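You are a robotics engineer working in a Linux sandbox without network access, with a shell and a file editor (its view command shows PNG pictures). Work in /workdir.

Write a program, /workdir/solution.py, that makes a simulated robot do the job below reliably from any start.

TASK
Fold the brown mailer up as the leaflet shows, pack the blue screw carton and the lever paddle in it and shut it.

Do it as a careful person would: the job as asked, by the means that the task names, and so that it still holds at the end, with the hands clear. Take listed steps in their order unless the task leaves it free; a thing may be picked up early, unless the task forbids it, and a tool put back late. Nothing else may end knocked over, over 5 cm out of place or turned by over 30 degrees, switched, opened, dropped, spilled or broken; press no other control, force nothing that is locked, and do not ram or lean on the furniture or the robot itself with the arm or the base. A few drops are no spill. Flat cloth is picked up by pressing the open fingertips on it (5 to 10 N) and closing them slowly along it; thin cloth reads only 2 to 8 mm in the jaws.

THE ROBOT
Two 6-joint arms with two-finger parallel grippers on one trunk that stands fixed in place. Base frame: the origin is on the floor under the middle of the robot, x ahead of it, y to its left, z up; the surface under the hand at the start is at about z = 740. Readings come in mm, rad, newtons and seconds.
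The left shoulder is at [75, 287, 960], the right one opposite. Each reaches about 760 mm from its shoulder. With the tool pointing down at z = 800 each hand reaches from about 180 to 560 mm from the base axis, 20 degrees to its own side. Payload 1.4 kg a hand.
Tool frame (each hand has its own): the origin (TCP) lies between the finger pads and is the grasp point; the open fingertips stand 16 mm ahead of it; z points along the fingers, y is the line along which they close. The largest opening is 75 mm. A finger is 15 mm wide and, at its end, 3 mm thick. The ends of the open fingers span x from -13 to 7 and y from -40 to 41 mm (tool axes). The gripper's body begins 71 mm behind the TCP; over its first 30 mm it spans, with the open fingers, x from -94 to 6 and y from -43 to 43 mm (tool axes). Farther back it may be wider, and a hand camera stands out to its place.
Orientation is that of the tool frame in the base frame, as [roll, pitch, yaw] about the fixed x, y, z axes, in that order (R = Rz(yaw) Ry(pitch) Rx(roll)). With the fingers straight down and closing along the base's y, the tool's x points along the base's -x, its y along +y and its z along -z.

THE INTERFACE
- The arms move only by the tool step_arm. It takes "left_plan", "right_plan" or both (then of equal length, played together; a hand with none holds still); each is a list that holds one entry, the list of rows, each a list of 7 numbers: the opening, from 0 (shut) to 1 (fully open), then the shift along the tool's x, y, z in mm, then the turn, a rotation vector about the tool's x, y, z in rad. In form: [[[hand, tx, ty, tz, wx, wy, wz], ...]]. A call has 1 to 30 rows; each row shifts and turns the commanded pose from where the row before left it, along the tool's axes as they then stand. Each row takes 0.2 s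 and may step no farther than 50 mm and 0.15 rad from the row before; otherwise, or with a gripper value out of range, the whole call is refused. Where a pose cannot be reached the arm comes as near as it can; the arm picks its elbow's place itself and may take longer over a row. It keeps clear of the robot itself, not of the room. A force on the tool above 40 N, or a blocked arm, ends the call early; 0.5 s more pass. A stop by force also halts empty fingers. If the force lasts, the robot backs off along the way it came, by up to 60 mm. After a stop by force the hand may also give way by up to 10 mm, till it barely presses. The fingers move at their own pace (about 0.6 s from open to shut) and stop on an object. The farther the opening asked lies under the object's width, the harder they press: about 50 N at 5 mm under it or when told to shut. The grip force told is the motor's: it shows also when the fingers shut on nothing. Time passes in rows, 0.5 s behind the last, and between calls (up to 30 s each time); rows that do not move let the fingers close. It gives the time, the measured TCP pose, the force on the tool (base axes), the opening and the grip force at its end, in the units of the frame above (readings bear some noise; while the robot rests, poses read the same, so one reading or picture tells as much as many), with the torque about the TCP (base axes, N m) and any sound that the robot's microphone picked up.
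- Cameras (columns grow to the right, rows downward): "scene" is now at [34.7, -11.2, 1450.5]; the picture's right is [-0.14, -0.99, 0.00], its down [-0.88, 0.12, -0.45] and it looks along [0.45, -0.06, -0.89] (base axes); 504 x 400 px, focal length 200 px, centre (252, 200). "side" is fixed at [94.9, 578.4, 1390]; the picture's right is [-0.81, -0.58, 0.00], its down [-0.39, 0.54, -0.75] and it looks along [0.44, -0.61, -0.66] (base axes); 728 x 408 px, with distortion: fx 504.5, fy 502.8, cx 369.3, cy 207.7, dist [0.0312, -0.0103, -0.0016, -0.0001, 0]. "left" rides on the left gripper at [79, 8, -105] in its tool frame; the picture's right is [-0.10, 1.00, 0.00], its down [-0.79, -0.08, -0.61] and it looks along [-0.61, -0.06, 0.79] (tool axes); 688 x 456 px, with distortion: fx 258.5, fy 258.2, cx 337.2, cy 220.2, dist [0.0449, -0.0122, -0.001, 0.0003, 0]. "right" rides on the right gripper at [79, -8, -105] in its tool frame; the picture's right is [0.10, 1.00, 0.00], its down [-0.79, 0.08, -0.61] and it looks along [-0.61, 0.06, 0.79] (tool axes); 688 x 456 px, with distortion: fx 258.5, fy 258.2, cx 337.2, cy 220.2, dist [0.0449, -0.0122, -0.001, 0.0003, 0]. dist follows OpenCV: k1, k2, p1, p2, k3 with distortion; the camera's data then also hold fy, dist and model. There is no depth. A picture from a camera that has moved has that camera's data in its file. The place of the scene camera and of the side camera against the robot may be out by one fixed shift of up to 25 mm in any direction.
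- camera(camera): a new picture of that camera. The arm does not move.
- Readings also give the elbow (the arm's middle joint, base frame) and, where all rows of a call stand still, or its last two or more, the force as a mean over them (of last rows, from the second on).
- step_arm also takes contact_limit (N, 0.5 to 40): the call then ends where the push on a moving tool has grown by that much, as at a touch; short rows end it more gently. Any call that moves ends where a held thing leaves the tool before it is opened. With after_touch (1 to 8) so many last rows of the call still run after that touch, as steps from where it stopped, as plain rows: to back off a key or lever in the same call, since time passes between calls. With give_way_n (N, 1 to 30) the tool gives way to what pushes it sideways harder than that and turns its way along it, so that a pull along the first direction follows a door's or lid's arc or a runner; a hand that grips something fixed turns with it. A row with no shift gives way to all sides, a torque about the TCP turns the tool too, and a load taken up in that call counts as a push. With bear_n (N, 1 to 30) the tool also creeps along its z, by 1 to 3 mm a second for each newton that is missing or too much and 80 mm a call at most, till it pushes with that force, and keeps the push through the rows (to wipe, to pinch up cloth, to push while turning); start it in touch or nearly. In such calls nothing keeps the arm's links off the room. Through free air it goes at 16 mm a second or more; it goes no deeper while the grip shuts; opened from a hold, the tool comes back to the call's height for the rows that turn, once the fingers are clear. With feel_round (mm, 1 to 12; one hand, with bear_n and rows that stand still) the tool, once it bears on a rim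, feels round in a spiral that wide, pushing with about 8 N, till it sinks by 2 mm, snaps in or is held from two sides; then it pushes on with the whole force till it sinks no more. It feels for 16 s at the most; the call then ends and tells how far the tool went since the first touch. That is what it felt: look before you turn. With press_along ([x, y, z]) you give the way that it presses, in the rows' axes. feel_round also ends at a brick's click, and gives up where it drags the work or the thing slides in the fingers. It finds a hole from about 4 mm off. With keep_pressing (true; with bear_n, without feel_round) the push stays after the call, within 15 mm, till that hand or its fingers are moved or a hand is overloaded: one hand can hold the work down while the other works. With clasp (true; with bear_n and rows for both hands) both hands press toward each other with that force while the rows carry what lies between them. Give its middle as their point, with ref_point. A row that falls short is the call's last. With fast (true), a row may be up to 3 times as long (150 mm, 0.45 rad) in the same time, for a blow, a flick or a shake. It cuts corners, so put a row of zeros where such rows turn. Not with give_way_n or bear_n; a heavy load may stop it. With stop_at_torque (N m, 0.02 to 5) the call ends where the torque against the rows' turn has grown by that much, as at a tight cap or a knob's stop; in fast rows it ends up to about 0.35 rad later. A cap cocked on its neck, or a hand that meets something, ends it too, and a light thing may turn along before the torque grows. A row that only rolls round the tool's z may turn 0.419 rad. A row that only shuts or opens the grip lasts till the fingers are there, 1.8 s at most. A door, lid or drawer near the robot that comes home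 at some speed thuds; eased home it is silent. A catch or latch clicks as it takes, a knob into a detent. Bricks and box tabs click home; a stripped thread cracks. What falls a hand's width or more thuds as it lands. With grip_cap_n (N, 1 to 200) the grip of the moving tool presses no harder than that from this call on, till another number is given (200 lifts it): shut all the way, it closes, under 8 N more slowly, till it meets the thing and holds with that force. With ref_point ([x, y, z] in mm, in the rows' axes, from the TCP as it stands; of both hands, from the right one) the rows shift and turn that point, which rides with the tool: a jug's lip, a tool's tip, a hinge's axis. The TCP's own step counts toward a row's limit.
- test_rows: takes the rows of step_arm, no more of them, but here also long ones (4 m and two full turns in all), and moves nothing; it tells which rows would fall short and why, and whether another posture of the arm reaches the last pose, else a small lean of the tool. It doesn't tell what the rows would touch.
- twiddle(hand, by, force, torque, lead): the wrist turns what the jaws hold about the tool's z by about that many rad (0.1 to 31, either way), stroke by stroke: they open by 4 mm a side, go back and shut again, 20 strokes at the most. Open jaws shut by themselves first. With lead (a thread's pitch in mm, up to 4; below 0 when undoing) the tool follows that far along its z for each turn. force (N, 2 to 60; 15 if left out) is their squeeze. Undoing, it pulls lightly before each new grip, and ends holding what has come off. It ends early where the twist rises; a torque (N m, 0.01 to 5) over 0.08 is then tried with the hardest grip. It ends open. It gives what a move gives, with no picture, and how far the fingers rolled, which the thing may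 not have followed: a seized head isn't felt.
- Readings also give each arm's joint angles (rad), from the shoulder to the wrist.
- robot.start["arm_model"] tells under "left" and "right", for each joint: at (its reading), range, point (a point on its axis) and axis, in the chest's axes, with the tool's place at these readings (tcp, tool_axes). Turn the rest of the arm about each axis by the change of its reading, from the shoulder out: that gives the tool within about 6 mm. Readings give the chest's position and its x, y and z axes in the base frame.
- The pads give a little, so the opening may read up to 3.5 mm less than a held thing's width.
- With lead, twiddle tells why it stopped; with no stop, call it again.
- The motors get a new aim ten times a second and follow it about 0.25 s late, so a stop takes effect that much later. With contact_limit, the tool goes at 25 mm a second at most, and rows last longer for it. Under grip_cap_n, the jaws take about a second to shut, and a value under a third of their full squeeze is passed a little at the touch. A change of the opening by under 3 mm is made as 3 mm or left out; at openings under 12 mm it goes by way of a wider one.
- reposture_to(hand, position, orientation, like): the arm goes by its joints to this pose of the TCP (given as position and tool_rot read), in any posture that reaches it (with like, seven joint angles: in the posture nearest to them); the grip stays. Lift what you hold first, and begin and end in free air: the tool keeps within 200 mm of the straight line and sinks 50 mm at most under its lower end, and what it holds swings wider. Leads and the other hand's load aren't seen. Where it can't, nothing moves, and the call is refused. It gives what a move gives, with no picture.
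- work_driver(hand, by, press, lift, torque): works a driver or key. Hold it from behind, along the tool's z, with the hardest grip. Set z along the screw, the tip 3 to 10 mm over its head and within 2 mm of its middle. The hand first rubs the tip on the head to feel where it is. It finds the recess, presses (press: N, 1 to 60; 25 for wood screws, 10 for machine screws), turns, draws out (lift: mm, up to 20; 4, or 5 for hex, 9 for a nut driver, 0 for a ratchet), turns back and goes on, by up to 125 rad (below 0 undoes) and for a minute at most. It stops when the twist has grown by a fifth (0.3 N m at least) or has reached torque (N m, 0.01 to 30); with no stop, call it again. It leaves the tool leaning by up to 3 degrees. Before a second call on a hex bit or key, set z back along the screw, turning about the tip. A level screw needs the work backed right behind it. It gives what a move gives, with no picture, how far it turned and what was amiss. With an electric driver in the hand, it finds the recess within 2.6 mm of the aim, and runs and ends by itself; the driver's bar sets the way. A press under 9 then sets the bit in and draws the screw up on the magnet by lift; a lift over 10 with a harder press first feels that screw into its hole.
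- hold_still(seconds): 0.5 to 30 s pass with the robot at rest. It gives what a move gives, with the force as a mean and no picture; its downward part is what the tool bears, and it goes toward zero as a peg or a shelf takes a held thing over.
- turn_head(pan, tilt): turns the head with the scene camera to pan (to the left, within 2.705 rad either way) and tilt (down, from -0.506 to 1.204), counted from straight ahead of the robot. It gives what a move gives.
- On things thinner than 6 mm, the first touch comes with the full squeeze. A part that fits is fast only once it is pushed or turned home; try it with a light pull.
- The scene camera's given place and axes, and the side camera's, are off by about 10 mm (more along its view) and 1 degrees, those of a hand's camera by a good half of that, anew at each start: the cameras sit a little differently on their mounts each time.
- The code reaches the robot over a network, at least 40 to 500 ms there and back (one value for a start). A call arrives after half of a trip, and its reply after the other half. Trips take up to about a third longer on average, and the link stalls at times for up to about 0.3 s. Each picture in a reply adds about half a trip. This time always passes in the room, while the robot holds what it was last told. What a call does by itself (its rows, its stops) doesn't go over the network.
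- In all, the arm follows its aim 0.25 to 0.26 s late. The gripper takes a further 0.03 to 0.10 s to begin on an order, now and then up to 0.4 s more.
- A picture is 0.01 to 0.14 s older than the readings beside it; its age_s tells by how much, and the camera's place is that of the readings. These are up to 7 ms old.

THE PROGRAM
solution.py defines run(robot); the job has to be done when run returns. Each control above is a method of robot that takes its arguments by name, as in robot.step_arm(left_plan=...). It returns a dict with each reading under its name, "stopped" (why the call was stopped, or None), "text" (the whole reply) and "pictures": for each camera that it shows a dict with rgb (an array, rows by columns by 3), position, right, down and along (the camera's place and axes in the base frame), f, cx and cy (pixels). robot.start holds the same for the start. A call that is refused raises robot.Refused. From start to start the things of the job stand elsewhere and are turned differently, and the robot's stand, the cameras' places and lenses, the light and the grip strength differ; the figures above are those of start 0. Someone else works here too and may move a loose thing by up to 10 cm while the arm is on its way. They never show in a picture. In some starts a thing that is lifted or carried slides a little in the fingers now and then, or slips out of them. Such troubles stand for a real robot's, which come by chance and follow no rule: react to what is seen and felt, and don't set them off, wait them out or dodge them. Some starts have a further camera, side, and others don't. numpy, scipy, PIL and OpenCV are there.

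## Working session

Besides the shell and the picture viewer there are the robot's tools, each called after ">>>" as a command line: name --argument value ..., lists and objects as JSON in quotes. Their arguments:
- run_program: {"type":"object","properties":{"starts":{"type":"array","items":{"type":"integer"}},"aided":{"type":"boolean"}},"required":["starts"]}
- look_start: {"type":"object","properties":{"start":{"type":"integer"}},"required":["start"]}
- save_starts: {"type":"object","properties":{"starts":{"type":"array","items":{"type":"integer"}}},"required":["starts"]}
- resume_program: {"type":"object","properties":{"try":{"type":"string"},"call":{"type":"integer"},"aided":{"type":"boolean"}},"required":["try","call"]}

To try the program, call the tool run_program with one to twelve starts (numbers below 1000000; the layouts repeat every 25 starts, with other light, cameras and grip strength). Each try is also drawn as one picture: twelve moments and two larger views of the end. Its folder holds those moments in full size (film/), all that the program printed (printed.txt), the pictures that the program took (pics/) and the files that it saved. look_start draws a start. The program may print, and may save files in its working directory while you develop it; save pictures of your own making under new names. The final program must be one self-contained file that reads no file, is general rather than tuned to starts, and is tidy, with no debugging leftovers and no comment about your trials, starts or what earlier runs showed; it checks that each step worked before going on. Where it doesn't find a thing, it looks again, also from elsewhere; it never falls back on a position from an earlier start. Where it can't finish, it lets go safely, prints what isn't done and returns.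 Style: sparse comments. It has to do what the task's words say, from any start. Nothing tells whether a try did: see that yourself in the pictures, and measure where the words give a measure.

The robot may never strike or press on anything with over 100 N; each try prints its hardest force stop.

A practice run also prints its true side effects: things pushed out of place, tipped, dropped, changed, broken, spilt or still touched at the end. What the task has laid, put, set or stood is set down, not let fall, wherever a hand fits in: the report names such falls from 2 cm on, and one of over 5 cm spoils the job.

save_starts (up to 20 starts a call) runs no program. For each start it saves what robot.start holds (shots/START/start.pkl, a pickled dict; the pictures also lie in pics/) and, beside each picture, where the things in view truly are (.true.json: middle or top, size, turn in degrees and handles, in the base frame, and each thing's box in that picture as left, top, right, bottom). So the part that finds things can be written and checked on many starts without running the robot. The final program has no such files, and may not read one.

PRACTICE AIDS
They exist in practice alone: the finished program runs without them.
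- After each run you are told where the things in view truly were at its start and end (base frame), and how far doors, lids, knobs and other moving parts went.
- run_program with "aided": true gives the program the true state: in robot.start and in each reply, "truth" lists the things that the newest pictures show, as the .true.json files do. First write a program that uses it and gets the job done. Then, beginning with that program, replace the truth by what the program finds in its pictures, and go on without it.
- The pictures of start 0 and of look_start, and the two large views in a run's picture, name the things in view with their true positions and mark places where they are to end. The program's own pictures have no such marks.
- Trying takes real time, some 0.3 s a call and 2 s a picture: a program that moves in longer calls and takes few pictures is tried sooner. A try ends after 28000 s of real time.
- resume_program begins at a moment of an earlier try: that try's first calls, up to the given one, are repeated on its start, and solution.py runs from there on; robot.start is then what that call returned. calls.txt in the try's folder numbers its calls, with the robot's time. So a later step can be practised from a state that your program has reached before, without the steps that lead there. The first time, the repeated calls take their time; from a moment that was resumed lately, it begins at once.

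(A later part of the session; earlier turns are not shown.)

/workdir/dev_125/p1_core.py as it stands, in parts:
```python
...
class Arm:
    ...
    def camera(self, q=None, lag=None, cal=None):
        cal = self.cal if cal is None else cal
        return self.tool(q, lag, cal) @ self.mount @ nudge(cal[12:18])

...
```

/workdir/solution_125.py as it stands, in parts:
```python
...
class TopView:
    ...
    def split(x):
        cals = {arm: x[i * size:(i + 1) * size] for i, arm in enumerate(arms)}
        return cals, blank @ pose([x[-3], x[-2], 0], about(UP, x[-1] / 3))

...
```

```bash
cd /workdir && sed -n 453,490p dev/p5_job.py; grep -n "class Fork" -A40 dev/p4_hands.py; grep -n "def trace" -A32 dev/p4_hands.py; cat strip.py; sed -n 400,416p runs/126_start137/calls.txt | cut -c1-200; ls runs/126_start137 runs/126_start137/film
```

```text
]

# The inner fingertip's way round a side wall's crease: u, z, lean, jaw width, pitch, along, push along u and z.
SCOOP = [(160, 8, -52, 0, 20, 10, 0, 0), (148, 3, -52, 0, 20, 10, -0.3, -0.6), (124, 3, -52, 0, 20, 10, -0.8, -0.6),
         (108, 3, -52, 0, 20, 10, -0.8, 0), (86, 3, -52, 0, 20, 10, -1, 0), (77, 17, -52, 0, 22, 10, -0.5, 1.2),
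         (65, 44, -46, 0, 30, 15, -0.8, 1.1), (42, 73, -40, 0, 38, 22, -1.3, 0.7), (42, 73, -40, 64, 38, 22, -1.3, 0.7),
         (-4, 86, -44, 64, 42, 27, -2, 0), (-24, 85, -35, 60, 46, 30, -2, -1.2), (-38, 75, -25, 52, 48, 30, -1, -2.2)]
CURL = [(-39, 55, -22, 50, 49, 31, -0.5, -2.5), (-40, 34, -21, 50, 50, 33, -0.5, -2)]
RAIL = np.array([4, 0, -87])
# Loads on the rim: down, inward, outward at the fingertips, and the fingers' lean.
RIM_LOADS = [(12, 3, 0, -21), (18, 8, 0, -18), (20, 12, 0, -15), (20, 12, 0, -14)]
LATCH_LOADS = [(8, 0, 0), (16, 2, 2), (23, 5, 3)]


# ---------------------------------------------------------------- the two items

class Packer(Sides):
    taken = None
    berth = 18  # mm of extra room between a grasping hand and the robot's platform

    def grasp_pose(self, arm, item, place, choices):
        """How this hand takes the item across its width, or None; a choice is a skew, a pitch and a roll."""
        for skew, pitch, roll in choices:
            for flip in sorted((0, 180), key=lambda a: abs(wrap(yaw_of(place) + a - arm.bearing(place[:3, 3])))):
                toward = np.sign(wrap(arm.bearing(place[:3, 3]) - yaw_of(place) - flip))
                T = place @ pose([item.hold, 0, 5 + 0.3 * roll], facing(flip + toward * skew, pitch, toward * roll))
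                if arm.reaches(T, self.berth) and arm.reaches(raised(T, 25), self.berth):
                    return T

    def pick(self, item, place, choices):
        """Looks again from just above the item and takes it; gives the hand and its pose in the item's frame."""
        arm = self.arm_at(np.sign(place[1, 3]))
        for _ in range(4):
            T = self.grasp_pose(arm, item, place, choices)
            if T is None:
                raise Failed(f"the {item.name} is out of reach")
            in_view = T @ pose([-110 * max(0, T[2, 0]), 0, 0])
            self.travel({arm: arm.above(in_view, 80)}, grips={arm: [1]}, grip_cap_n=200)
9:class Fork:
10-    """Poses of a hand whose jaws open across a crease: u runs along the flat flap, z out of the card."""
11-
12-    def __init__(self, arm, frame, way=None, pitch=0):
13-        self.arm, self.frame, self.pitch = arm, frame, pitch
14-        self.floor = CARD / 2 + 5.5 * abs(np.sin(np.radians(pitch)))
15-        self.way = way or (1 if wrap(yaw_of(frame) - arm.bearing(frame[:3, 3])) < 0 else -1)
16-        self.force = arm.strength(self(0, 0, 0, 70), 25)
17-
18-    def __call__(self, u, z, lean=0, width=0, pitch=None, along=0):
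19-        """The inner fingertip at (u, z); lean points the fingers outward."""
20-        a = np.radians(lean)
21-        spot = [u + width / 2 * np.cos(a), self.way * along, z + width / 2 * np.sin(a)]
22-        return self.frame @ pose(spot, facing(90 * self.way, self.pitch if pitch is None else pitch, -self.way * lean))
23-
24-    def weight(self, T, downward, inward, offset):
25-        """A push, in shares of the full one, that acts that far toward the inner finger."""
26-        force = -self.force * (downward * UP + inward * self.frame[:3, 0])
27-        return np.r_[force, np.cross(T[:3, 1] * self.way * offset, force)]
28-
29-
30-class Hands(Scout):
31-    slips = 0  # strokes in a row that have lost a flat flap
32-
33-    def rise(self, arm, height=70):
34-        self.follow({arm: [arm.near(raised(arm.tip(), z)) for z in (0, 4, 15, 40, height)]})
35-
36-    def pinch(self, arm, force, what, least=0.8, most=9):
37-        """Shuts the jaws, and tells by their opening that the thing is between them."""
38-        self.jaws({arm: 0}, grip_cap_n=force)
39-        dbg('pinched ' + what, arm, None)
40-        if DRY[0]: arm.opening = least + 2
41-        if not least < arm.opening < most:
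42-            raise Failed(f"the jaws missed the {what}")
43-
44-    def hold(self, arm, T, force=30):
45-        """Pins the card to the table with the shut fingers."""
46-        self.travel({arm: raised(T, 70)}, grips={arm: [0]}, grip_cap_n=200)
47-        self.move({arm: raised(T, 7)}, step=18, free=False)
48-        self.follow({arm: [raised(T, h) for h in (4, 1, 0, 0)]}, push={arm: [down(f) for f in (0, 3, 7, 10)]})
49-        self.bear(arm, arm.strength(T, force))
160:    def trace(self, forks, stations, step=12, **options):
161-        """Takes the inner fingertips through stations: a fork's six numbers, then the push along u and z."""
162-        rows = []
163-        for a, b in zip(stations, stations[1:]):
164-            change = np.subtract(b, a)
165-            count = 1 + int(max(np.abs(change[:6]) / [step, step, 7, 16, 7, step]))
166-            rows += [a + change * k / count for k in range(1, count + 1)]
167-        self.follow({fork.arm: [fork(*row[:6]) for row in rows] for fork in forks},
168-                    push={fork.arm: [fork.frame[:3, :3] @ [row[6], 0, row[7]] for row in rows] for fork in forks},
169-                    grips={fork.arm: [row[3] / 75 for row in rows] for fork in forks}, **options)
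"""strip.py RUN_DIR FROM TO : the head's pictures in this range"""
import sys,glob,cv2,numpy as np
ims=[]
for f in sorted(glob.glob(f'/workdir/runs/{sys.argv[1]}/pics/*_scene.png')):
    n=int(f.split('/')[-1][:3])
    if not int(sys.argv[2])<=n<=int(sys.argv[3]): continue
    im=cv2.imread(f)[140:260,150:330]; im=cv2.resize(im,None,fx=2.5,fy=2.5,interpolation=cv2.INTER_CUBIC)
    im=(255*(im/255.)**0.7).astype(np.uint8); cv2.putText(im,str(n),(5,22),0,0.7,(0,255,255),2); ims.append(im)
ims=ims[:12]; ims+=[ims[0]*0]*(-len(ims)%3)
cv2.imwrite('/workdir/v/strip.jpg',np.vstack([np.hstack(ims[i:i+3]) for i in range(0,len(ims),3)]))
400 777.3 s step_arm
401 780.2 s step_arm
402 782.5 s step_arm
403 784.9 s step_arm
404 785.1 s camera
405 788.5 s step_arm
406 790.7 s step_arm
407 797.5 s step_arm
408 798.4 s step_arm
409 800.7 s step_arm
410 802.9 s step_arm
411 805.4 s step_arm
412 807.6 s step_arm
413 811.1 s step_arm
414 814.4 s step_arm
415 814.6 s camera
416 818.8 s step_arm
runs/126_start137:
calls.txt
ck_0.pkl
ck_114.pkl
ck_123.pkl
ck_138.pkl
ck_161.pkl
ck_182.pkl
ck_191.pkl
ck_219.pkl
ck_253.pkl
ck_3.pkl
ck_319.pkl
ck_415.pkl
ck_43.pkl
ck_434.pkl
ck_453.pkl
ck_472.pkl
ck_491.pkl
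ck_59.pkl
ck_74.pkl
ck_87.pkl
ck_89.pkl
ck_91.pkl
film
film.png
log.txt
obs_114.pkl
obs_123.pkl
obs_125.pkl
obs_145.pkl
obs_161.pkl
obs_182.pkl
obs_191.pkl
obs_199.pkl
obs_208.pkl
obs_219.pkl
obs_227.pkl
obs_236.pkl
obs_253.pkl
obs_262.pkl
obs_277.pkl
obs_287.pkl
obs_294.pkl
obs_319.pkl
obs_327.pkl
obs_329.pkl
obs_344.pkl
obs_346.pkl
obs_374.pkl
obs_376.pkl
obs_404.pkl
obs_415.pkl
obs_42.pkl
obs_423.pkl
obs_434.pkl
obs_442.pkl
obs_453.pkl
obs_461.pkl
obs_472.pkl
obs_480.pkl
obs_491.pkl
obs_76.pkl
obs_87.pkl
obs_93.pkl
pics
printed.txt
sheet0.jpg
sheet1.jpg
sheet2.jpg
sheet3.jpg
solution.py

runs/126_start137/film:
00_0s.png
01_71s.png
02_148s.png
03_240s.png
04_389s.png
05_472s.png
06_643s.png
07_740s.png
08_785s.png
09_859s.png
10_948s.png
11_993s.png
```

```bash
cd /workdir && cat full.py | head -150; cat exp.py; cat mres.py
```

```text
import sys; sys.path.insert(0,'/workdir/dev')
from harness import *
m=load(); globals().update({k:v for k,v in m.__dict__.items() if k[0]!='_'})
@guard
def run(robot):
    j=begin(robot,m); go(j)
"""exp.py PATCHFILE RUN_START:CALL:STEPS ... : a resume stub with a patch applied"""
import sys,os
os.system('python mres.py '+' '.join(sys.argv[2:]))
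s=open('/workdir/solution.py').read().replace('@guard',open(sys.argv[1]).read()+'\n@guard')
open('/workdir/solution.py','w').write(s)
"""mres.py RUN_START:CALL:FIRST[-LAST] ... : a stub that resumes any of these moments (told apart by the robot's time)"""
import sys,re
table={}
for a in sys.argv[1:]:
    rs,call,steps=a.split(':'); r,s=rs.split('_'); lo,hi=(steps.split('-')+['99'])[:2]
    L=open(f'/workdir/runs/{int(r):03d}_start{s}/log.txt').read()
    t=float(re.search(rf'^== .* call {call} t ([\d.]+)',L,re.M)[1]); table[t]=((int(r),int(call),f'start{s}'),float(lo),float(hi))
src=open('/workdir/full.py').read().replace("j=begin(robot,m); go(j)",f"T={table}; ck,lo,hi=T[min(T,key=lambda t:abs(t-robot.start['time_s']))]; j=begin(robot,m,ck); go(j,lo,hi)")
open('/workdir/solution.py','w').write(src); print(table)
```

```bash
cd /workdir && cat > solution.py <<'E'
import cv2, json
def run(robot):
    for c in ("scene","left","right","side"):
        try:
            r=robot.camera(camera=c)
        except Exception as e:
            print(c,e); continue
    print({k:v for k,v in r.items() if k not in("pictures","text","truth")})
    for t in r.get("truth",[]): print(json.dumps(t)[:1500])
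E
```

```text
(no output)
```

>>> resume_program --try "126_start137" --call 408 --aided true

```text
start 137: the program ran to its end; ended at 800 s after 4 calls; force stops 1, the hardest at 40 N; side effects: spares right side is still touched; spares right inner is still touched; spares left side is still touched; spares left roll is still touched; picture: runs/127_start137/film.png
truly, at the start (base frame, mm): brown mailer middle [435.0, 82.0, 741.0], turned -103.0 degrees; blue screw carton middle [395.0, 345.0, 750.0], turned -47.0 degrees; brown mailer inside top [439.0, 81.0, 743.0], turned -103.0 degrees; lever paddle middle [666.0, -160.0, 748.0], turned -92.0 degrees; brown mailer left front ear middle [376.0, 214.0, 741.0], turned to -0.0 degrees (shut 90.0, open 0.0); brown mailer left wall top middle [472.0, 239.0, 741.0], turned to 0.0 degrees (shut 90.0, open 0.0); brown mailer left outer wall middle [464.0, 204.0, 741.0], turned to -0.0 degrees (shut 90.0, open 0.0); brown mailer left inner wall middle [480.0, 274.0, 741.0], turned to 0.0 degrees (shut 90.0, open 0.0); brown mailer front wall middle [348.0, 102.0, 741.0], turned to 0.0 degrees (shut 90.0, open 0.0); brown mailer left back ear middle [547.0, 173.0, 741.0], turned to 0.0 degrees (shut 90.0, open 0.0); brown mailer back wall middle [522.0, 61.0, 741.0], turned to -0.0 degrees (shut 90.0, open 0.0); brown mailer right front ear middle [323.0, -10.0, 741.0], turned to -0.0 degrees (shut 90.0, open 0.0); brown mailer left lid wing middle [631.0, 144.0, 741.0], turned to 0.0 degrees (shut 90.0, open 0.0); brown mailer right outer wall middle [406.0, -41.0, 741.0], turned to -0.0 degrees (shut 90.0, open 0.0); brown mailer lid middle [607.0, 41.0, 741.0], turned to -0.0 degrees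 (shut 90.0, open 0.0); brown mailer right back ear middle [494.0, -50.0, 741.0], turned to 0.0 degrees (shut 90.0, open 0.0)
truly, at the end (base frame, mm): brown mailer middle [409.0, -25.0, 741.0], turned -98.0 degrees; blue screw carton middle [395.0, 451.0, 750.0], turned -1.0 degrees; brown mailer inside top [413.0, -25.0, 743.0], turned -98.0 degrees; lever paddle middle [409.0, -457.0, 748.0], turned 177.0 degrees; brown mailer right inner wall middle [397.0, -111.0, 775.0], turned to 96.4 degrees (shut 90.0, open 0.0); brown mailer right outer wall middle [396.0, -117.0, 774.0], turned to 90.4 degrees (shut 90.0, open 0.0); brown mailer right wall top middle [396.0, -113.0, 807.0], turned to 84.0 degrees (shut 90.0, open 0.0); brown mailer right front ear middle [364.0, -109.0, 773.0], turned to 90.0 degrees (shut 90.0, open 0.0); brown mailer left wall top middle [421.0, 67.0, 810.0], turned to 2.3 degrees (shut 90.0, open 0.0); brown mailer left outer wall middle [422.0, 67.0, 774.0], turned to 90.4 degrees (shut 90.0, open 0.0); brown mailer left back ear middle [453.0, 59.0, 774.0], turned to 90.5 degrees (shut 90.0, open 0.0); brown mailer left inner wall middle [420.0, 55.0, 843.0], turned to 19.5 degrees (shut 90.0, open 0.0); brown mailer left front ear middle [389.0, 69.0, 773.0], turned to 90.1 degrees (shut 90.0, open 0.0); brown mailer left lid wing middle [507.0, 68.0, 855.0], turned to -3.3 degrees (shut 90.0, open 0.0); brown mailer front wall middle [352.0, -17.0, 774.0], turned to 88.1 degrees (shut 90.0, open 0.0); brown mailer back wall middle [466.0, -33.0, 774.0], turned to 87.7 degrees (shut 90.0, open 0.0)
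truly, parts that move: brown mailer left front ear turns from 90 (shut) to 0 (open) degrees: -0 at the start, -60 to 150.8 on the way, 90.1 at the end; brown mailer left wall top turns from 90 (shut) to 0 (open) degrees: 0 at the start, -0.6 to 12.8 on the way, 2.3 at the end; brown mailer left outer wall turns from 90 (shut) to 0 (open) degrees: -0 at the start, -0.6 to 90.4 on the way, 90.4 at the end; brown mailer left inner wall turns from 90 (shut) to 0 (open) degrees: 0 at the start, 0 to 44.4 on the way, 19.5 at the end; brown mailer front wall turns from 90 (shut) to 0 (open) degrees: 0 at the start, 0 to 157.4 on the way, 88.1 at the end; brown mailer left back ear turns from 90 (shut) to 0 (open) degrees: 0 at the start, -40.5 to 172 on the way, 90.5 at the end; brown mailer back wall turns from 90 (shut) to 0 (open) degrees: -0 at the start, -0 to 150.2 on the way, 87.7 at the end; brown mailer right front ear turns from 90 (shut) to 0 (open) degrees: -0 at the start, -66.2 to 152.6 on the way, 90 at the end
 [740.0, 757.0]}
{"name": "brown mailer right inner wall", "centre": [397.0, -111.0, 775.0], "handles": [[397.0, -111.0, 751.0]], "moves": "turns", "axis": [-0.99, 0.14, 0.0], "pivot": [397.0, -110.0, 807.0], "now": 96.4, "shut_open": [90.0, 0.0]}
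{"name": "brown mailer right outer wall", "centre": [396.0, -117.0, 774.0], "moves": "turns", "axis": [-0.99, 0.14, 0.0], "pivot": [396.0, -117.0, 741.0], "now": 90.4, "shut_open": [90.0, 0.0]}
{"name": "brown mailer right wall top", "centre": [396.0, -113.0, 807.0], "moves": "turns", "axis": [-0.99, 0.14, 0.0], "pivot": [396.0, -117.0, 807.0], "now": 84.0, "shut_open": [90.0, 0.0]}
{"name": "brown mailer right front ear", "centre": [364.0, -109.0, 773.0], "handles": [[384.0, -112.0, 770.0]], "moves": "turns", "axis": [-0.03, 0.0, 1.0], "pivot": [339.0, -106.0, 775.0], "now": 90.0, "shut_open": [90.0, 0.0]}
{"name": "brown mailer left wall top", "centre": [421.0, 67.0, 810.0], "moves": "turns", "axis": [0.99, -0.14, 0.0], "pivot": [422.0, 67.0, 807.0], "now": 2.3, "shut_open": [90.0, 0.0]}
{"name": "brown mailer left outer wall", "centre": [422.0, 67.0, 774.0], "moves": "turns", "axis": [0.99, -0.14, 0.0], "pivot": [422.0, 68.0, 741.0], "now": 90.4, "shut_open": [90.0, 0.0]}
{"name": "brown mailer left back ear", "centre": [453.0, 59.0, 774.0], "handles": [[434.0, 62.0, 771.0]], "moves": "turns", "axis": [0.04, -0.01, 1.0], "pivot": [478.0, 56.0, 775.0], "now": 90.5, "shut_open": [90.0, 0.0]}
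{"name": "brown mailer left inner wall", "centre": [420.0, 55.0, 843.0], "handles": [[419.0, 46.0, 865.0]], "moves": "turns", "axis": [0.99, -0.14, 0.0], "pivot": [421.0, 67.0, 813.0], "now": 19.5, "shut_open": [90.0, 0.0]}
{"name": "brown mailer left front ear", "centre": [389.0, 69.0, 773.0], "handles": [[408.0, 66.0, 770.0]], "moves": "turns", "axis": [0.03, 0.0, -1.0], "pivot": [364.0, 72.0, 775.0], "now": 90.1, "shut_open": [90.0, 0.0]}
{"name": "brown mailer left lid wing", "centre": [507.0, 68.0, 855.0], "handles": [[517.0, 91.0, 865.0]], "moves": "turns", "axis": [0.44, -0.06, 0.89], "pivot": [502.0, 45.0, 854.0], "now": -3.3, "shut_open": [90.0, 0.0]}
{"name": "brown mailer front wall", "centre": [352.0, -17.0, 774.0], "moves": "turns", "axis": [0.14, 0.99, 0.0], "pivot": [353.0, -17.0, 741.0], "now": 88.1, "shut_open": [90.0, 0.0]}
{"name": "brown mailer back wall", "centre": [466.0, -33.0, 774.0], "moves": "turns", "axis": [-0.14, -0.99, 0.0], "pivot": [465.0, -33.0, 741.0], "now": 87.7, "shut_open": [90.0, 0.0]}
```

```bash
cd /workdir && cp solution_125.py solution.py && ls runs/127_start137/pics | tail -6 && head -c 1200 runs/127_start137/printed.txt && python - <<'E'
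import cv2,glob,numpy as np
fs=sorted(glob.glob('/workdir/runs/127_start137/pics/*.png'))[-4:]
ims=[]
for f in fs:
    im=cv2.imread(f); im=cv2.resize(im,(800,int(800*im.shape[0]/im.shape[1]))); im=(255*(im/255.)**0.75).astype(np.uint8)
    c=np.zeros((640,800,3),np.uint8); c[:im.shape[0]]=im[:640]; cv2.putText(c,f.split('/')[-1],(5,22),0,0.7,(0,255,255),2); ims.append(c)
ims+=[ims[0]*0]*(4-len(ims))
cv2.imwrite('/workdir/v/four.jpg',np.vstack([np.hstack(ims[:2]),np.hstack(ims[2:])]))
E
```

```text
464_left.json
464_left.png
465_right.json
465_right.png
466_side.json
466_side.png
{'stopped': None, 'taken': ''}
{"name": "brown mailer", "centre": [409.0, -25.0, 741.0], "size": [186.0, 113.0, 3.0], "yaw": -98.0, "tilt": 0, "foot_top_z": [740.0, 743.0]}
{"name": "blue screw carton", "centre": [395.0, 451.0, 750.0], "size": [75.0, 46.0, 21.0], "yaw": -1.0, "tilt": 0, "foot_top_z": [740.0, 761.0]}
{"name": "brown mailer inside", "top": [413.0, -25.0, 743.0], "size": [142.0, 86.0], "yaw": -98.0}
{"name": "lever paddle", "centre": [409.0, -457.0, 748.0], "size": [85.0, 37.0, 17.0], "yaw": 177.0, "tilt": 0, "foot_top_z": [740.0, 757.0]}
{"name": "brown mailer right inner wall", "centre": [397.0, -111.0, 775.0], "handles": [[397.0, -111.0, 751.0]], "moves": "turns", "axis": [-0.99, 0.14, 0.0], "pivot": [397.0, -110.0, 807.0], "now": 96.4, "shut_open": [90.0, 0.0]}
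{"name": "brown mailer right outer wall", "centre": [396.0, -117.0, 774.0], "moves": "turns", "axis": [-0.99, 0.14, 0.0], "pivot": [396.0, -117.0, 741.0], "now": 90.4, "shut_open": [90.0, 0.0]}
{"name": "brown mailer right wall top", "centre": [396.0, -113.0, 807.0], "moves": "turns", "axis": [-0.99, 0.14, 0.0], "pivot": [396.0, -117.0, 807.0], "now": 84.0, "shut_open": [90.0, 0.0]}
{"name": "brown mailer r
```

View /workdir/v/four.jpg

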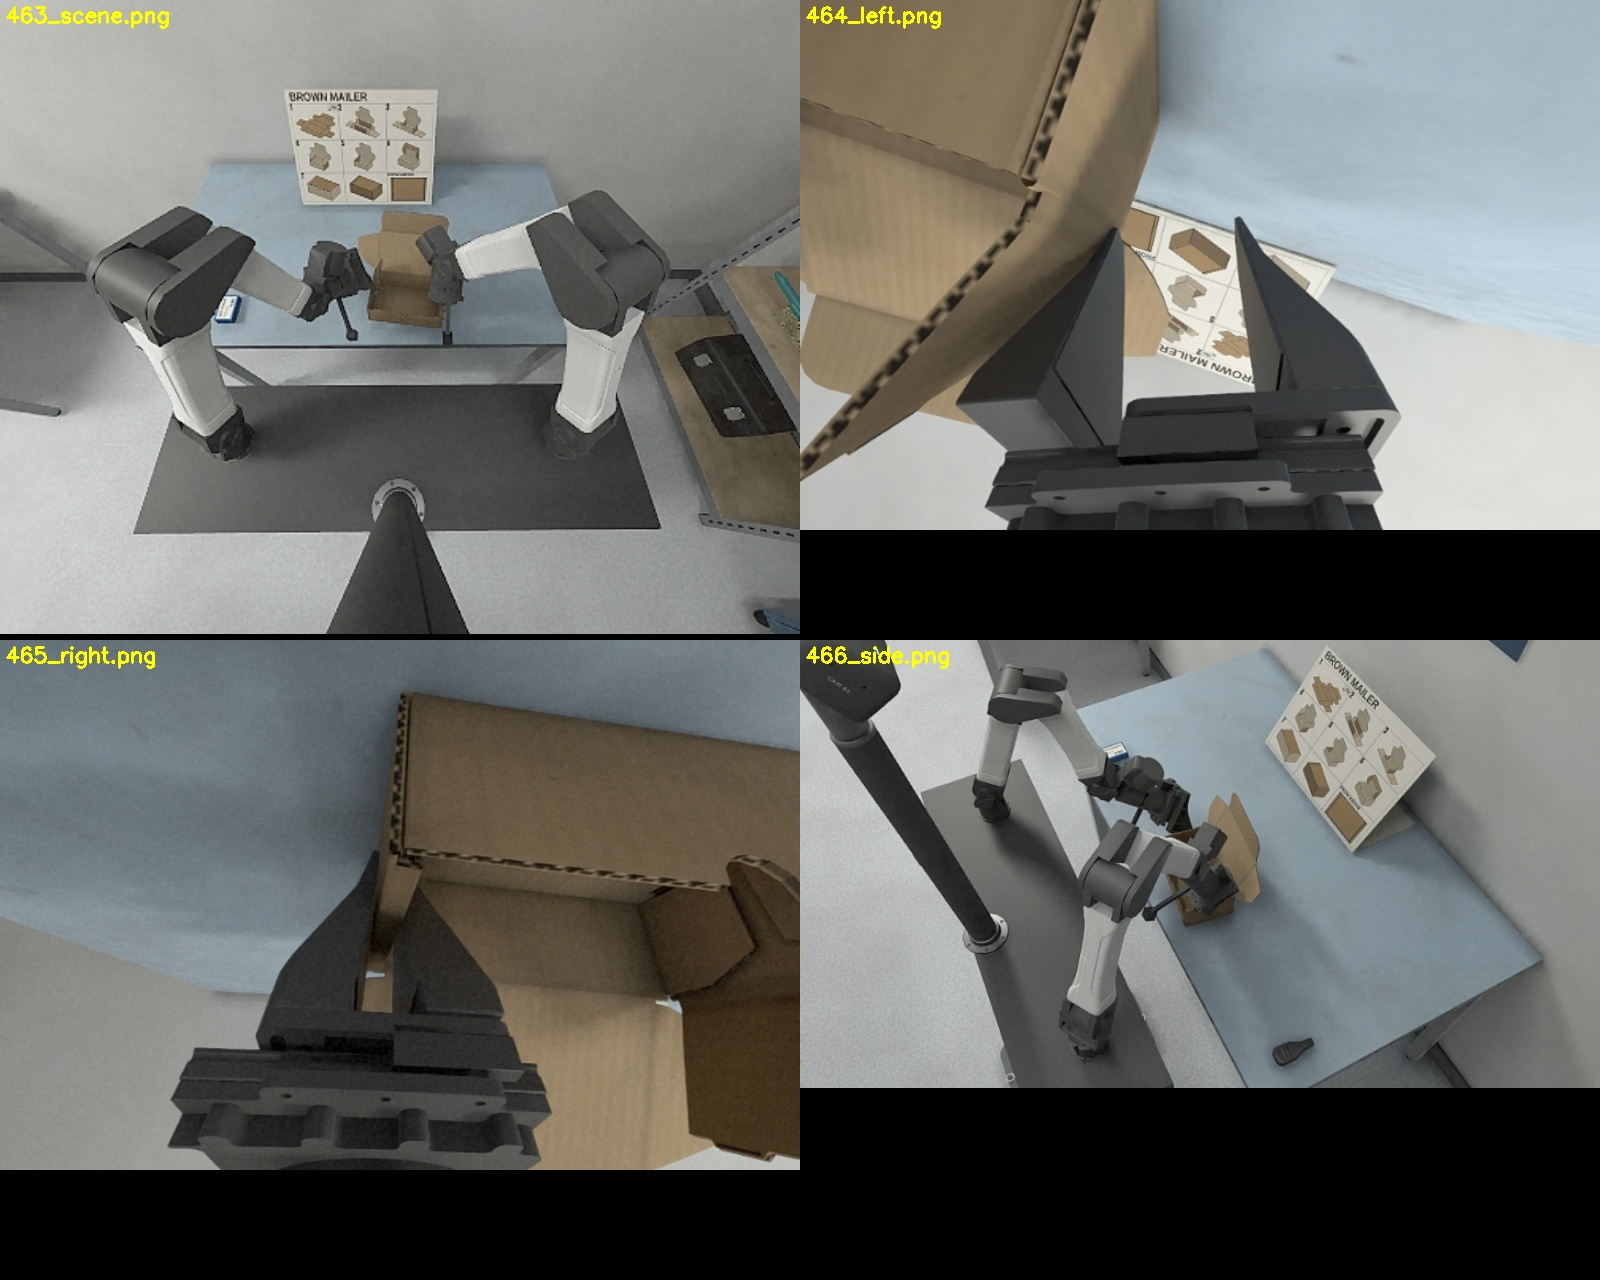

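View /workdir/runs/127_start137/film.png

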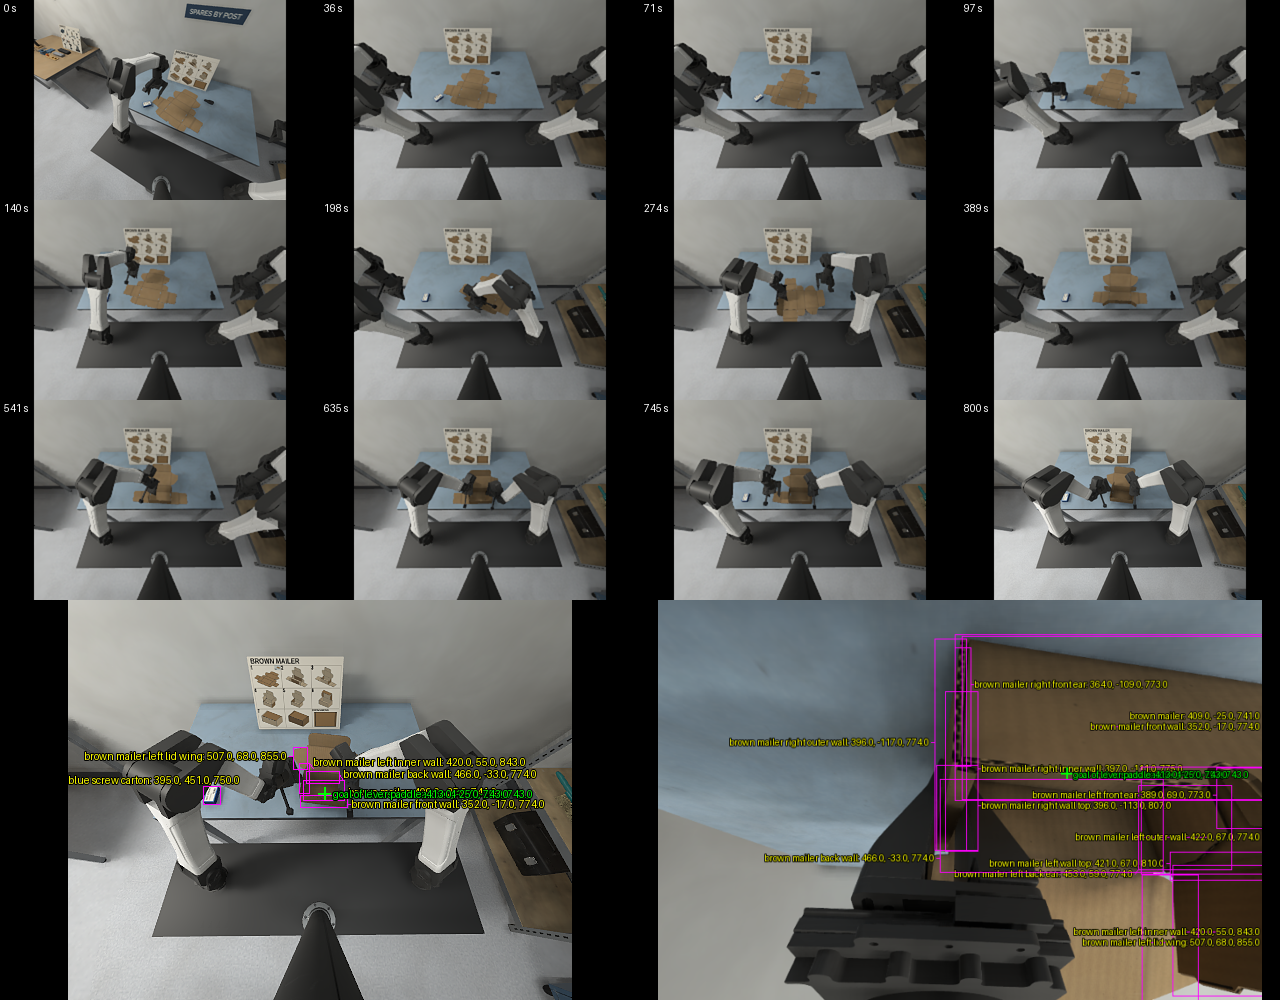

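```bash
cd /workdir && for d in runs/11[0-9]_* runs/12[0-3]_*; do [ -f $d/log.txt ] && grep -H " over |" $d/log.txt | sed -e 's#runs/##; s#/log.txt##' -e 's/ [LR][bf]e=[0-9]*//g; s/ back=[0-9]*//; s/ front=[0-9]*//; s/ lid=[-0-9]*//; s/ [LR]wing=[-0-9]*//'; done | cut -c1-170 | tail -80
```

```text
111_start76:#278 over | box 1 2 2 | Rinner=56 Router=90 Rwall top=24 | tip -19 32 71 off -5 2 7 F -2 -1 6 o52 g0
111_start77:#272 over | box -1 2 1 | Rinner=57 Router=90 Rwall top=27 | tip -20 33 71 off -6 3 7 F -4 0 7 o52 g1
111_start77:#316 over | box 2 2 -1 | Linner=42 Louter=90 Lwall top=42 | tip -20 -29 68 off -5 1 4 F -9 -11 -7 o52 g1
111_start78:#296 over | box -2 2 1 | Rinner=54 Router=90 Rwall top=28 | tip -18 33 70 off -4 3 6 F -5 3 7 o52 g0
111_start78:#339 over | box 1 2 -1 | Linner=61 Louter=90 Lwall top=26 | tip -21 -29 66 off -6 1 2 F -7 -8 -5 o52 g1
111_start79:#297 over | box 1 1 1 | Rinner=54 Router=90 Rwall top=27 | tip -20 33 71 off -6 3 7 F -3 0 6 o52 g1
111_start79:#341 over | box 2 1 -2 | Linner=45 Louter=90 Lwall top=38 | tip -20 -30 68 off -6 -0 4 F -9 -12 -6 o52 g0
114_start76:#347 over | box 1 -1 0 | Linner=34 Louter=90 Lwall top=34 | tip -12 -31 66 off 2 -1 2 F -11 -9 -8 o51 g0
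115_start68:#291 over | box -1 -0 -0 | Rinner=36 Router=90 Rwall top=44 | tip -15 28 68 off -1 -2 4 F -4 4 2 o52 g1
116_start80:#277 over | box 0 1 1 | Rinner=53 Router=90 Rwall top=24 | tip -16 35 74 off -2 5 10 F -9 6 4 o51 g0
116_start80:#320 over | box 3 3 -1 | Linner=39 Louter=90 Lwall top=47 | tip -20 -30 67 off -6 0 3 F -3 -2 7 o52 g0
116_start81:#287 over | box -1 -1 1 | Rinner=44 Router=90 Rwall top=36 | tip -18 36 71 off -4 6 7 F -3 -2 9 o52 g1
116_start81:#335 over | box 1 -0 -0 | Linner=56 Louter=90 Lwall top=27 | tip -21 -32 70 off -6 -2 6 F -9 -9 -7 o52 g1
116_start82:#265 over | box -1 -1 1 | Rinner=41 Router=90 Rwall top=48 | tip -21 26 65 off -6 -4 1 F -3 3 8 o52 g1
116_start82:#318 over | box 1 -1 0 | Linner=63 Louter=90 Lwall top=23 | tip -21 -33 68 off -7 -3 3 F -9 -6 -2 o52 g0
116_start83:#281 over | box -1 1 1 | Rinner=60 Router=90 Rwall top=28 | tip -21 31 67 off -6 1 3 F -3 1 9 o52 g0
116_start83:#350 over | box 1 -1 -1 | Linner=47 Louter=90 Lwall top=44 | tip -17 -27 63 off -3 3 -1 F -9 -6 -5 o52 g1
116_start84:#282 over | box -1 -0 0 | Rinner=58 Router=90 Rwall top=25 | tip -22 32 70 off -8 2 6 F -3 4 6 o51 g0
116_start84:#327 over | box 2 1 -1 | Linner=42 Louter=90 Lwall top=40 | tip -21 -33 68 off -7 -3 4 F -6 -5 -4 o52 g0
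116_start85:#287 over | box -0 -0 0 | Rinner=51 Router=90 Rwall top=28 | tip -19 34 73 off -5 4 9 F -5 -1 8 o52 g0
116_start85:#330 over | box 1 2 -1 | Linner=37 Louter=90 Lwall top=50 | tip -19 -30 66 off -4 -0 2 F -7 -8 -7 o52 g1
116_start86:#283 over | box -1 2 1 | Rinner=53 Router=90 Rwall top=25 | tip -16 35 72 off -2 5 8 F -6 6 7 o52 g0
116_start86:#356 over | box 1 4 -2 | Linner=38 Louter=90 Lwall top=55 | tip -19 -25 61 off -4 5 -3 F -8 -11 -4 o53 g0
116_start87:#293 over | box -0 0 0 | Rinner=38 Router=90 Rwall top=37 | tip -20 36 74 off -6 6 10 F -2 -3 7 o51 g0
116_start87:#338 over | box 2 1 -2 | Linner=45 Louter=90 Lwall top=39 | tip -22 -33 68 off -8 -3 4 F -6 -6 -1 o52 g0
116_start88:#305 over | box -0 1 2 | Rinner=40 Router=90 Rwall top=35 | tip -15 34 74 off -1 4 10 F -7 4 3 o51 g0
116_start88:#350 over | box 2 -1 -0 | Linner=40 Louter=90 Lwall top=43 | tip -18 -30 66 off -4 0 2 F -9 -7 -6 o52 g1
116_start89:#312 over | box -1 -1 -0 | Rinner=37 Router=90 Rwall top=38 | tip -21 35 74 off -6 5 10 F -5 1 6 o52 g1
116_start89:#362 over | box 2 0 -1 | Linner=65 Louter=90 Lwall top=21 | tip -17 -30 67 off -3 -0 3 F -8 -10 -10 o52 g1
116_start90:#271 over | box -1 -1 0 | Rinner=30 Router=90 Rwall top=54 | tip -17 27 65 off -3 -3 1 F -4 3 5 o52 g1
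116_start90:#341 over | box 1 0 -2 | Linner=34 Louter=90 Lwall top=45 | tip -19 -30 70 off -5 -0 6 F -6 -4 7 o52 g0
116_start91:#319 over | box -1 -0 0 | Rinner=65 Router=90 Rwall top=18 | tip -19 31 64 off -5 1 0 F -6 7 -4 o52 g0
116_start91:#388 over | box 0 1 -1 | Linner=58 Louter=90 Lwall top=32 | tip -20 -32 67 off -5 -2 3 F -9 -8 -4 o52 g0
119_start100:#278 over | box -1 -0 0 | Rinner=63 Router=90 Rwall top=21 | tip -19 30 68 off -5 0 4 F -3 1 5 o53 g1
119_start100:#332 over | box 1 0 -0 | Linner=42 Louter=90 Lwall top=38 | tip -21 -30 70 off -6 -0 6 F -7 -7 -7 o52 g0
119_start101:#280 over | box -1 0 1 | Rinner=37 Router=90 Rwall top=48 | tip -22 27 65 off -7 -3 1 F -6 0 9 o52 g0
119_start101:#347 over | box 2 -0 -1 | Linner=48 Louter=90 Lwall top=35 | tip -20 -33 69 off -5 -3 5 F -7 -7 -6 o52 g1
119_start102:#285 over | box -1 1 0 | Rinner=48 Router=90 Rwall top=32 | tip -21 35 72 off -7 5 8 F -2 -2 8 o52 g1
119_start102:#352 over | box 3 4 -2 | Linner=47 Louter=90 Lwall top=35 | tip -23 -30 70 off -9 -0 6 F -2 -4 6 o52 g0
119_start103:#337 over | box -1 -0 -0 | Rinner=55 Router=90 Rwall top=27 | tip -19 31 70 off -4 1 6 F -4 -0 6 o51 g0
119_start103:#380 over | box 3 3 -2 | Linner=69 Louter=90 Lwall top=22 | tip -19 -30 66 off -4 -0 2 F -10 -9 -4 o52 g1
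119_start92:#287 over | box -0 -0 1 | Rinner=43 Router=90 Rwall top=38 | tip -20 35 72 off -5 5 8 F -3 0 5 o52 g1
119_start92:#336 over | box 1 1 -1 | Linner=58 Louter=90 Lwall top=25 | tip -21 -34 69 off -6 -4 5 F -6 -7 -7 o52 g0
119_start93:#292 over | box -1 1 1 | Rinner=59 Router=90 Rwall top=22 | tip -17 30 68 off -2 0 4 F -9 8 -7 o52 g1
119_start93:#383 over | box -0 -0 -0 | Linner=49 Louter=90 Lwall top=30 | tip -17 -31 66 off -3 -1 2 F -8 -10 -7 o52 g0
119_start94:#293 over | box -1 -1 1 | Rinner=52 Router=90 Rwall top=27 | tip -21 34 73 off -7 4 9 F -3 1 7 o52 g1
119_start94:#344 over | box 0 1 -0 | Linner=44 Louter=90 Lwall top=36 | tip -21 -33 70 off -7 -3 6 F -6 -6 -7 o52 g1
119_start95:#319 over | box -1 -0 1 | Rinner=45 Router=90 Rwall top=32 | tip -17 35 72 off -3 5 8 F -4 7 4 o51 g1
119_start95:#370 over | box 3 2 -2 | Linner=43 Louter=90 Lwall top=42 | tip -19 -30 67 off -4 -0 3 F -2 -1 5 o52 g0
119_start97:#301 over | box -1 1 -0 | Rinner=53 Router=90 Rwall top=28 | tip -21 35 72 off -6 5 8 F -4 -0 7 o52 g1
119_start97:#353 over | box -0 0 -1 | Linner=34 Louter=90 Lwall top=47 | tip -14 -29 65 off 0 1 1 F -11 -11 -10 o52 g1
119_start98:#312 over | box -1 0 1 | Rinner=30 Router=90 Rwall top=50 | tip -19 30 69 off -5 -0 5 F -6 3 4 o51 g0
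119_start98:#394 over | box 1 -1 -1 | Linner=36 Louter=90 Lwall top=52 | tip -20 -27 64 off -5 3 -0 F -6 -8 -8 o52 g0
119_start99:#320 over | box -1 0 1 | Rinner=54 Router=90 Rwall top=29 | tip -18 33 69 off -3 3 5 F -3 0 6 o52 g0
119_start99:#402 over | box 0 -1 0 | Linner=41 Louter=90 Lwall top=46 | tip -16 -28 63 off -2 2 -1 F -8 -7 -5 o53 g0
122_start96:#296 over | box -0 2 -1 | Rinner=57 Router=90 Rwall top=22 | tip -19 36 74 off -5 6 10 F -4 2 7 o51 g0
123_start104:#284 over | box -0 -1 0 | Rinner=57 Router=90 Rwall top=26 | tip -21 32 70 off -6 2 6 F -2 1 6 o52 g1
123_start104:#338 over | box 0 -1 -1 | Linner=44 Louter=90 Lwall top=36 | tip -21 -31 69 off -6 -1 5 F -8 -9 -7 o52 g0
123_start105:#292 over | box -0 1 1 | Rinner=46 Router=90 Rwall top=32 | tip -19 34 72 off -5 4 8 F -4 1 4 o52 g1
123_start105:#334 over | box 2 2 -0 | Linner=41 Louter=90 Lwall top=45 | tip -20 -30 67 off -6 -0 3 F -7 -7 -5 o52 g1
123_start106:#284 over | box -1 -2 0 | Rinner=35 Router=90 Rwall top=47 | tip -20 33 69 off -6 3 5 F -8 8 -6 o53 g0
123_start106:#334 over | box 0 -1 -0 | Linner=37 Louter=90 Lwall top=46 | tip -21 -32 68 off -7 -2 4 F -8 -8 -5 o52 g0
123_start107:#287 over | box -0 -1 1 | Rinner=60 Router=90 Rwall top=22 | tip -20 30 71 off -5 -0 7 F -6 6 5 o51 g0
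123_start107:#332 over | box 2 1 -0 | Linner=56 Louter=90 Lwall top=27 Rwall top=85 | tip -20 -29 69 off -6 1 5 F -7 -10 -9 o51 g1
123_start108:#280 over | box 0 0 0 | Rinner=64 Router=90 Rwall top=19 | tip -19 30 69 off -4 0 5 F -3 1 5 o52 g0
123_start108:#323 over | box 1 0 -1 | Linner=61 Louter=90 Lwall top=22 | tip -20 -33 70 off -6 -3 6 F -6 -7 -7 o52 g0
123_start109:#328 over | box -0 -0 1 | Rinner=57 Router=90 Rwall top=25 | tip -21 32 71 off -7 2 7 F -3 1 9 o52 g0
123_start109:#372 over | box 3 3 -2 | Linner=62 Louter=90 Lwall top=26 | tip -19 -27 65 off -4 3 1 F -10 -10 -7 o52 g1
123_start110:#284 over | box -1 1 1 | Rinner=57 Router=90 Rwall top=23 | tip -19 33 71 off -5 3 7 F -4 3 7 o52 g1
123_start110:#343 over | box -0 0 -1 | Linner=42 Louter=90 Lwall top=37 | tip -20 -32 69 off -6 -2 5 F -7 -8 -5 o52 g0
123_start111:#271 over | box 0 1 1 | Rinner=40 Router=90 Rwall top=42 | tip -19 31 68 off -4 1 4 F -8 8 -7 o52 g0
123_start111:#324 over | box 2 2 0 | Linner=40 Louter=90 Lwall top=48 | tip -21 -29 67 off -7 1 3 F -8 -11 -8 o53 g1
123_start112:#303 over | box -1 0 1 | Rinner=46 Router=90 Rwall top=43 | tip -20 26 65 off -5 -4 1 F -3 5 5 o52 g0
123_start112:#344 over | box 2 -1 -0 | Linner=47 Louter=90 Lwall top=38 | tip -23 -31 68 off -8 -1 4 F -8 -9 -5 o52 g0
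123_start113:#322 over | box 0 -1 1 | Rinner=33 Router=90 Rwall top=46 | tip -20 34 70 off -6 4 6 F -4 2 7 o52 g1
123_start113:#451 over | box 2 -1 -0 | Linner=42 Louter=90 Lwall top=43 | tip -18 -29 67 off -4 1 3 F -3 -2 4 o52 g0
123_start114:#291 over | box -1 -1 0 | Rinner=61 Router=90 Rwall top=21 | tip -19 33 72 off -4 3 8 F -4 2 6 o52 g0
123_start114:#339 over | box 1 1 -1 | Linner=39 Louter=90 Lwall top=45 Rwall top=87 | tip -19 -29 67 off -5 1 3 F -7 -9 -7 o53 g0
123_start115:#275 over | box -1 2 1 | Rinner=32 Router=90 Rwall top=46 | tip -19 32 71 off -5 2 7 F -2 4 3 o52 g0
123_start115:#352 over | box 1 1 -1 | Linner=40 Louter=90 Lwall top=41 | tip -19 -34 70 off -4 -4 6 F -10 -7 -4 o52 g0
```

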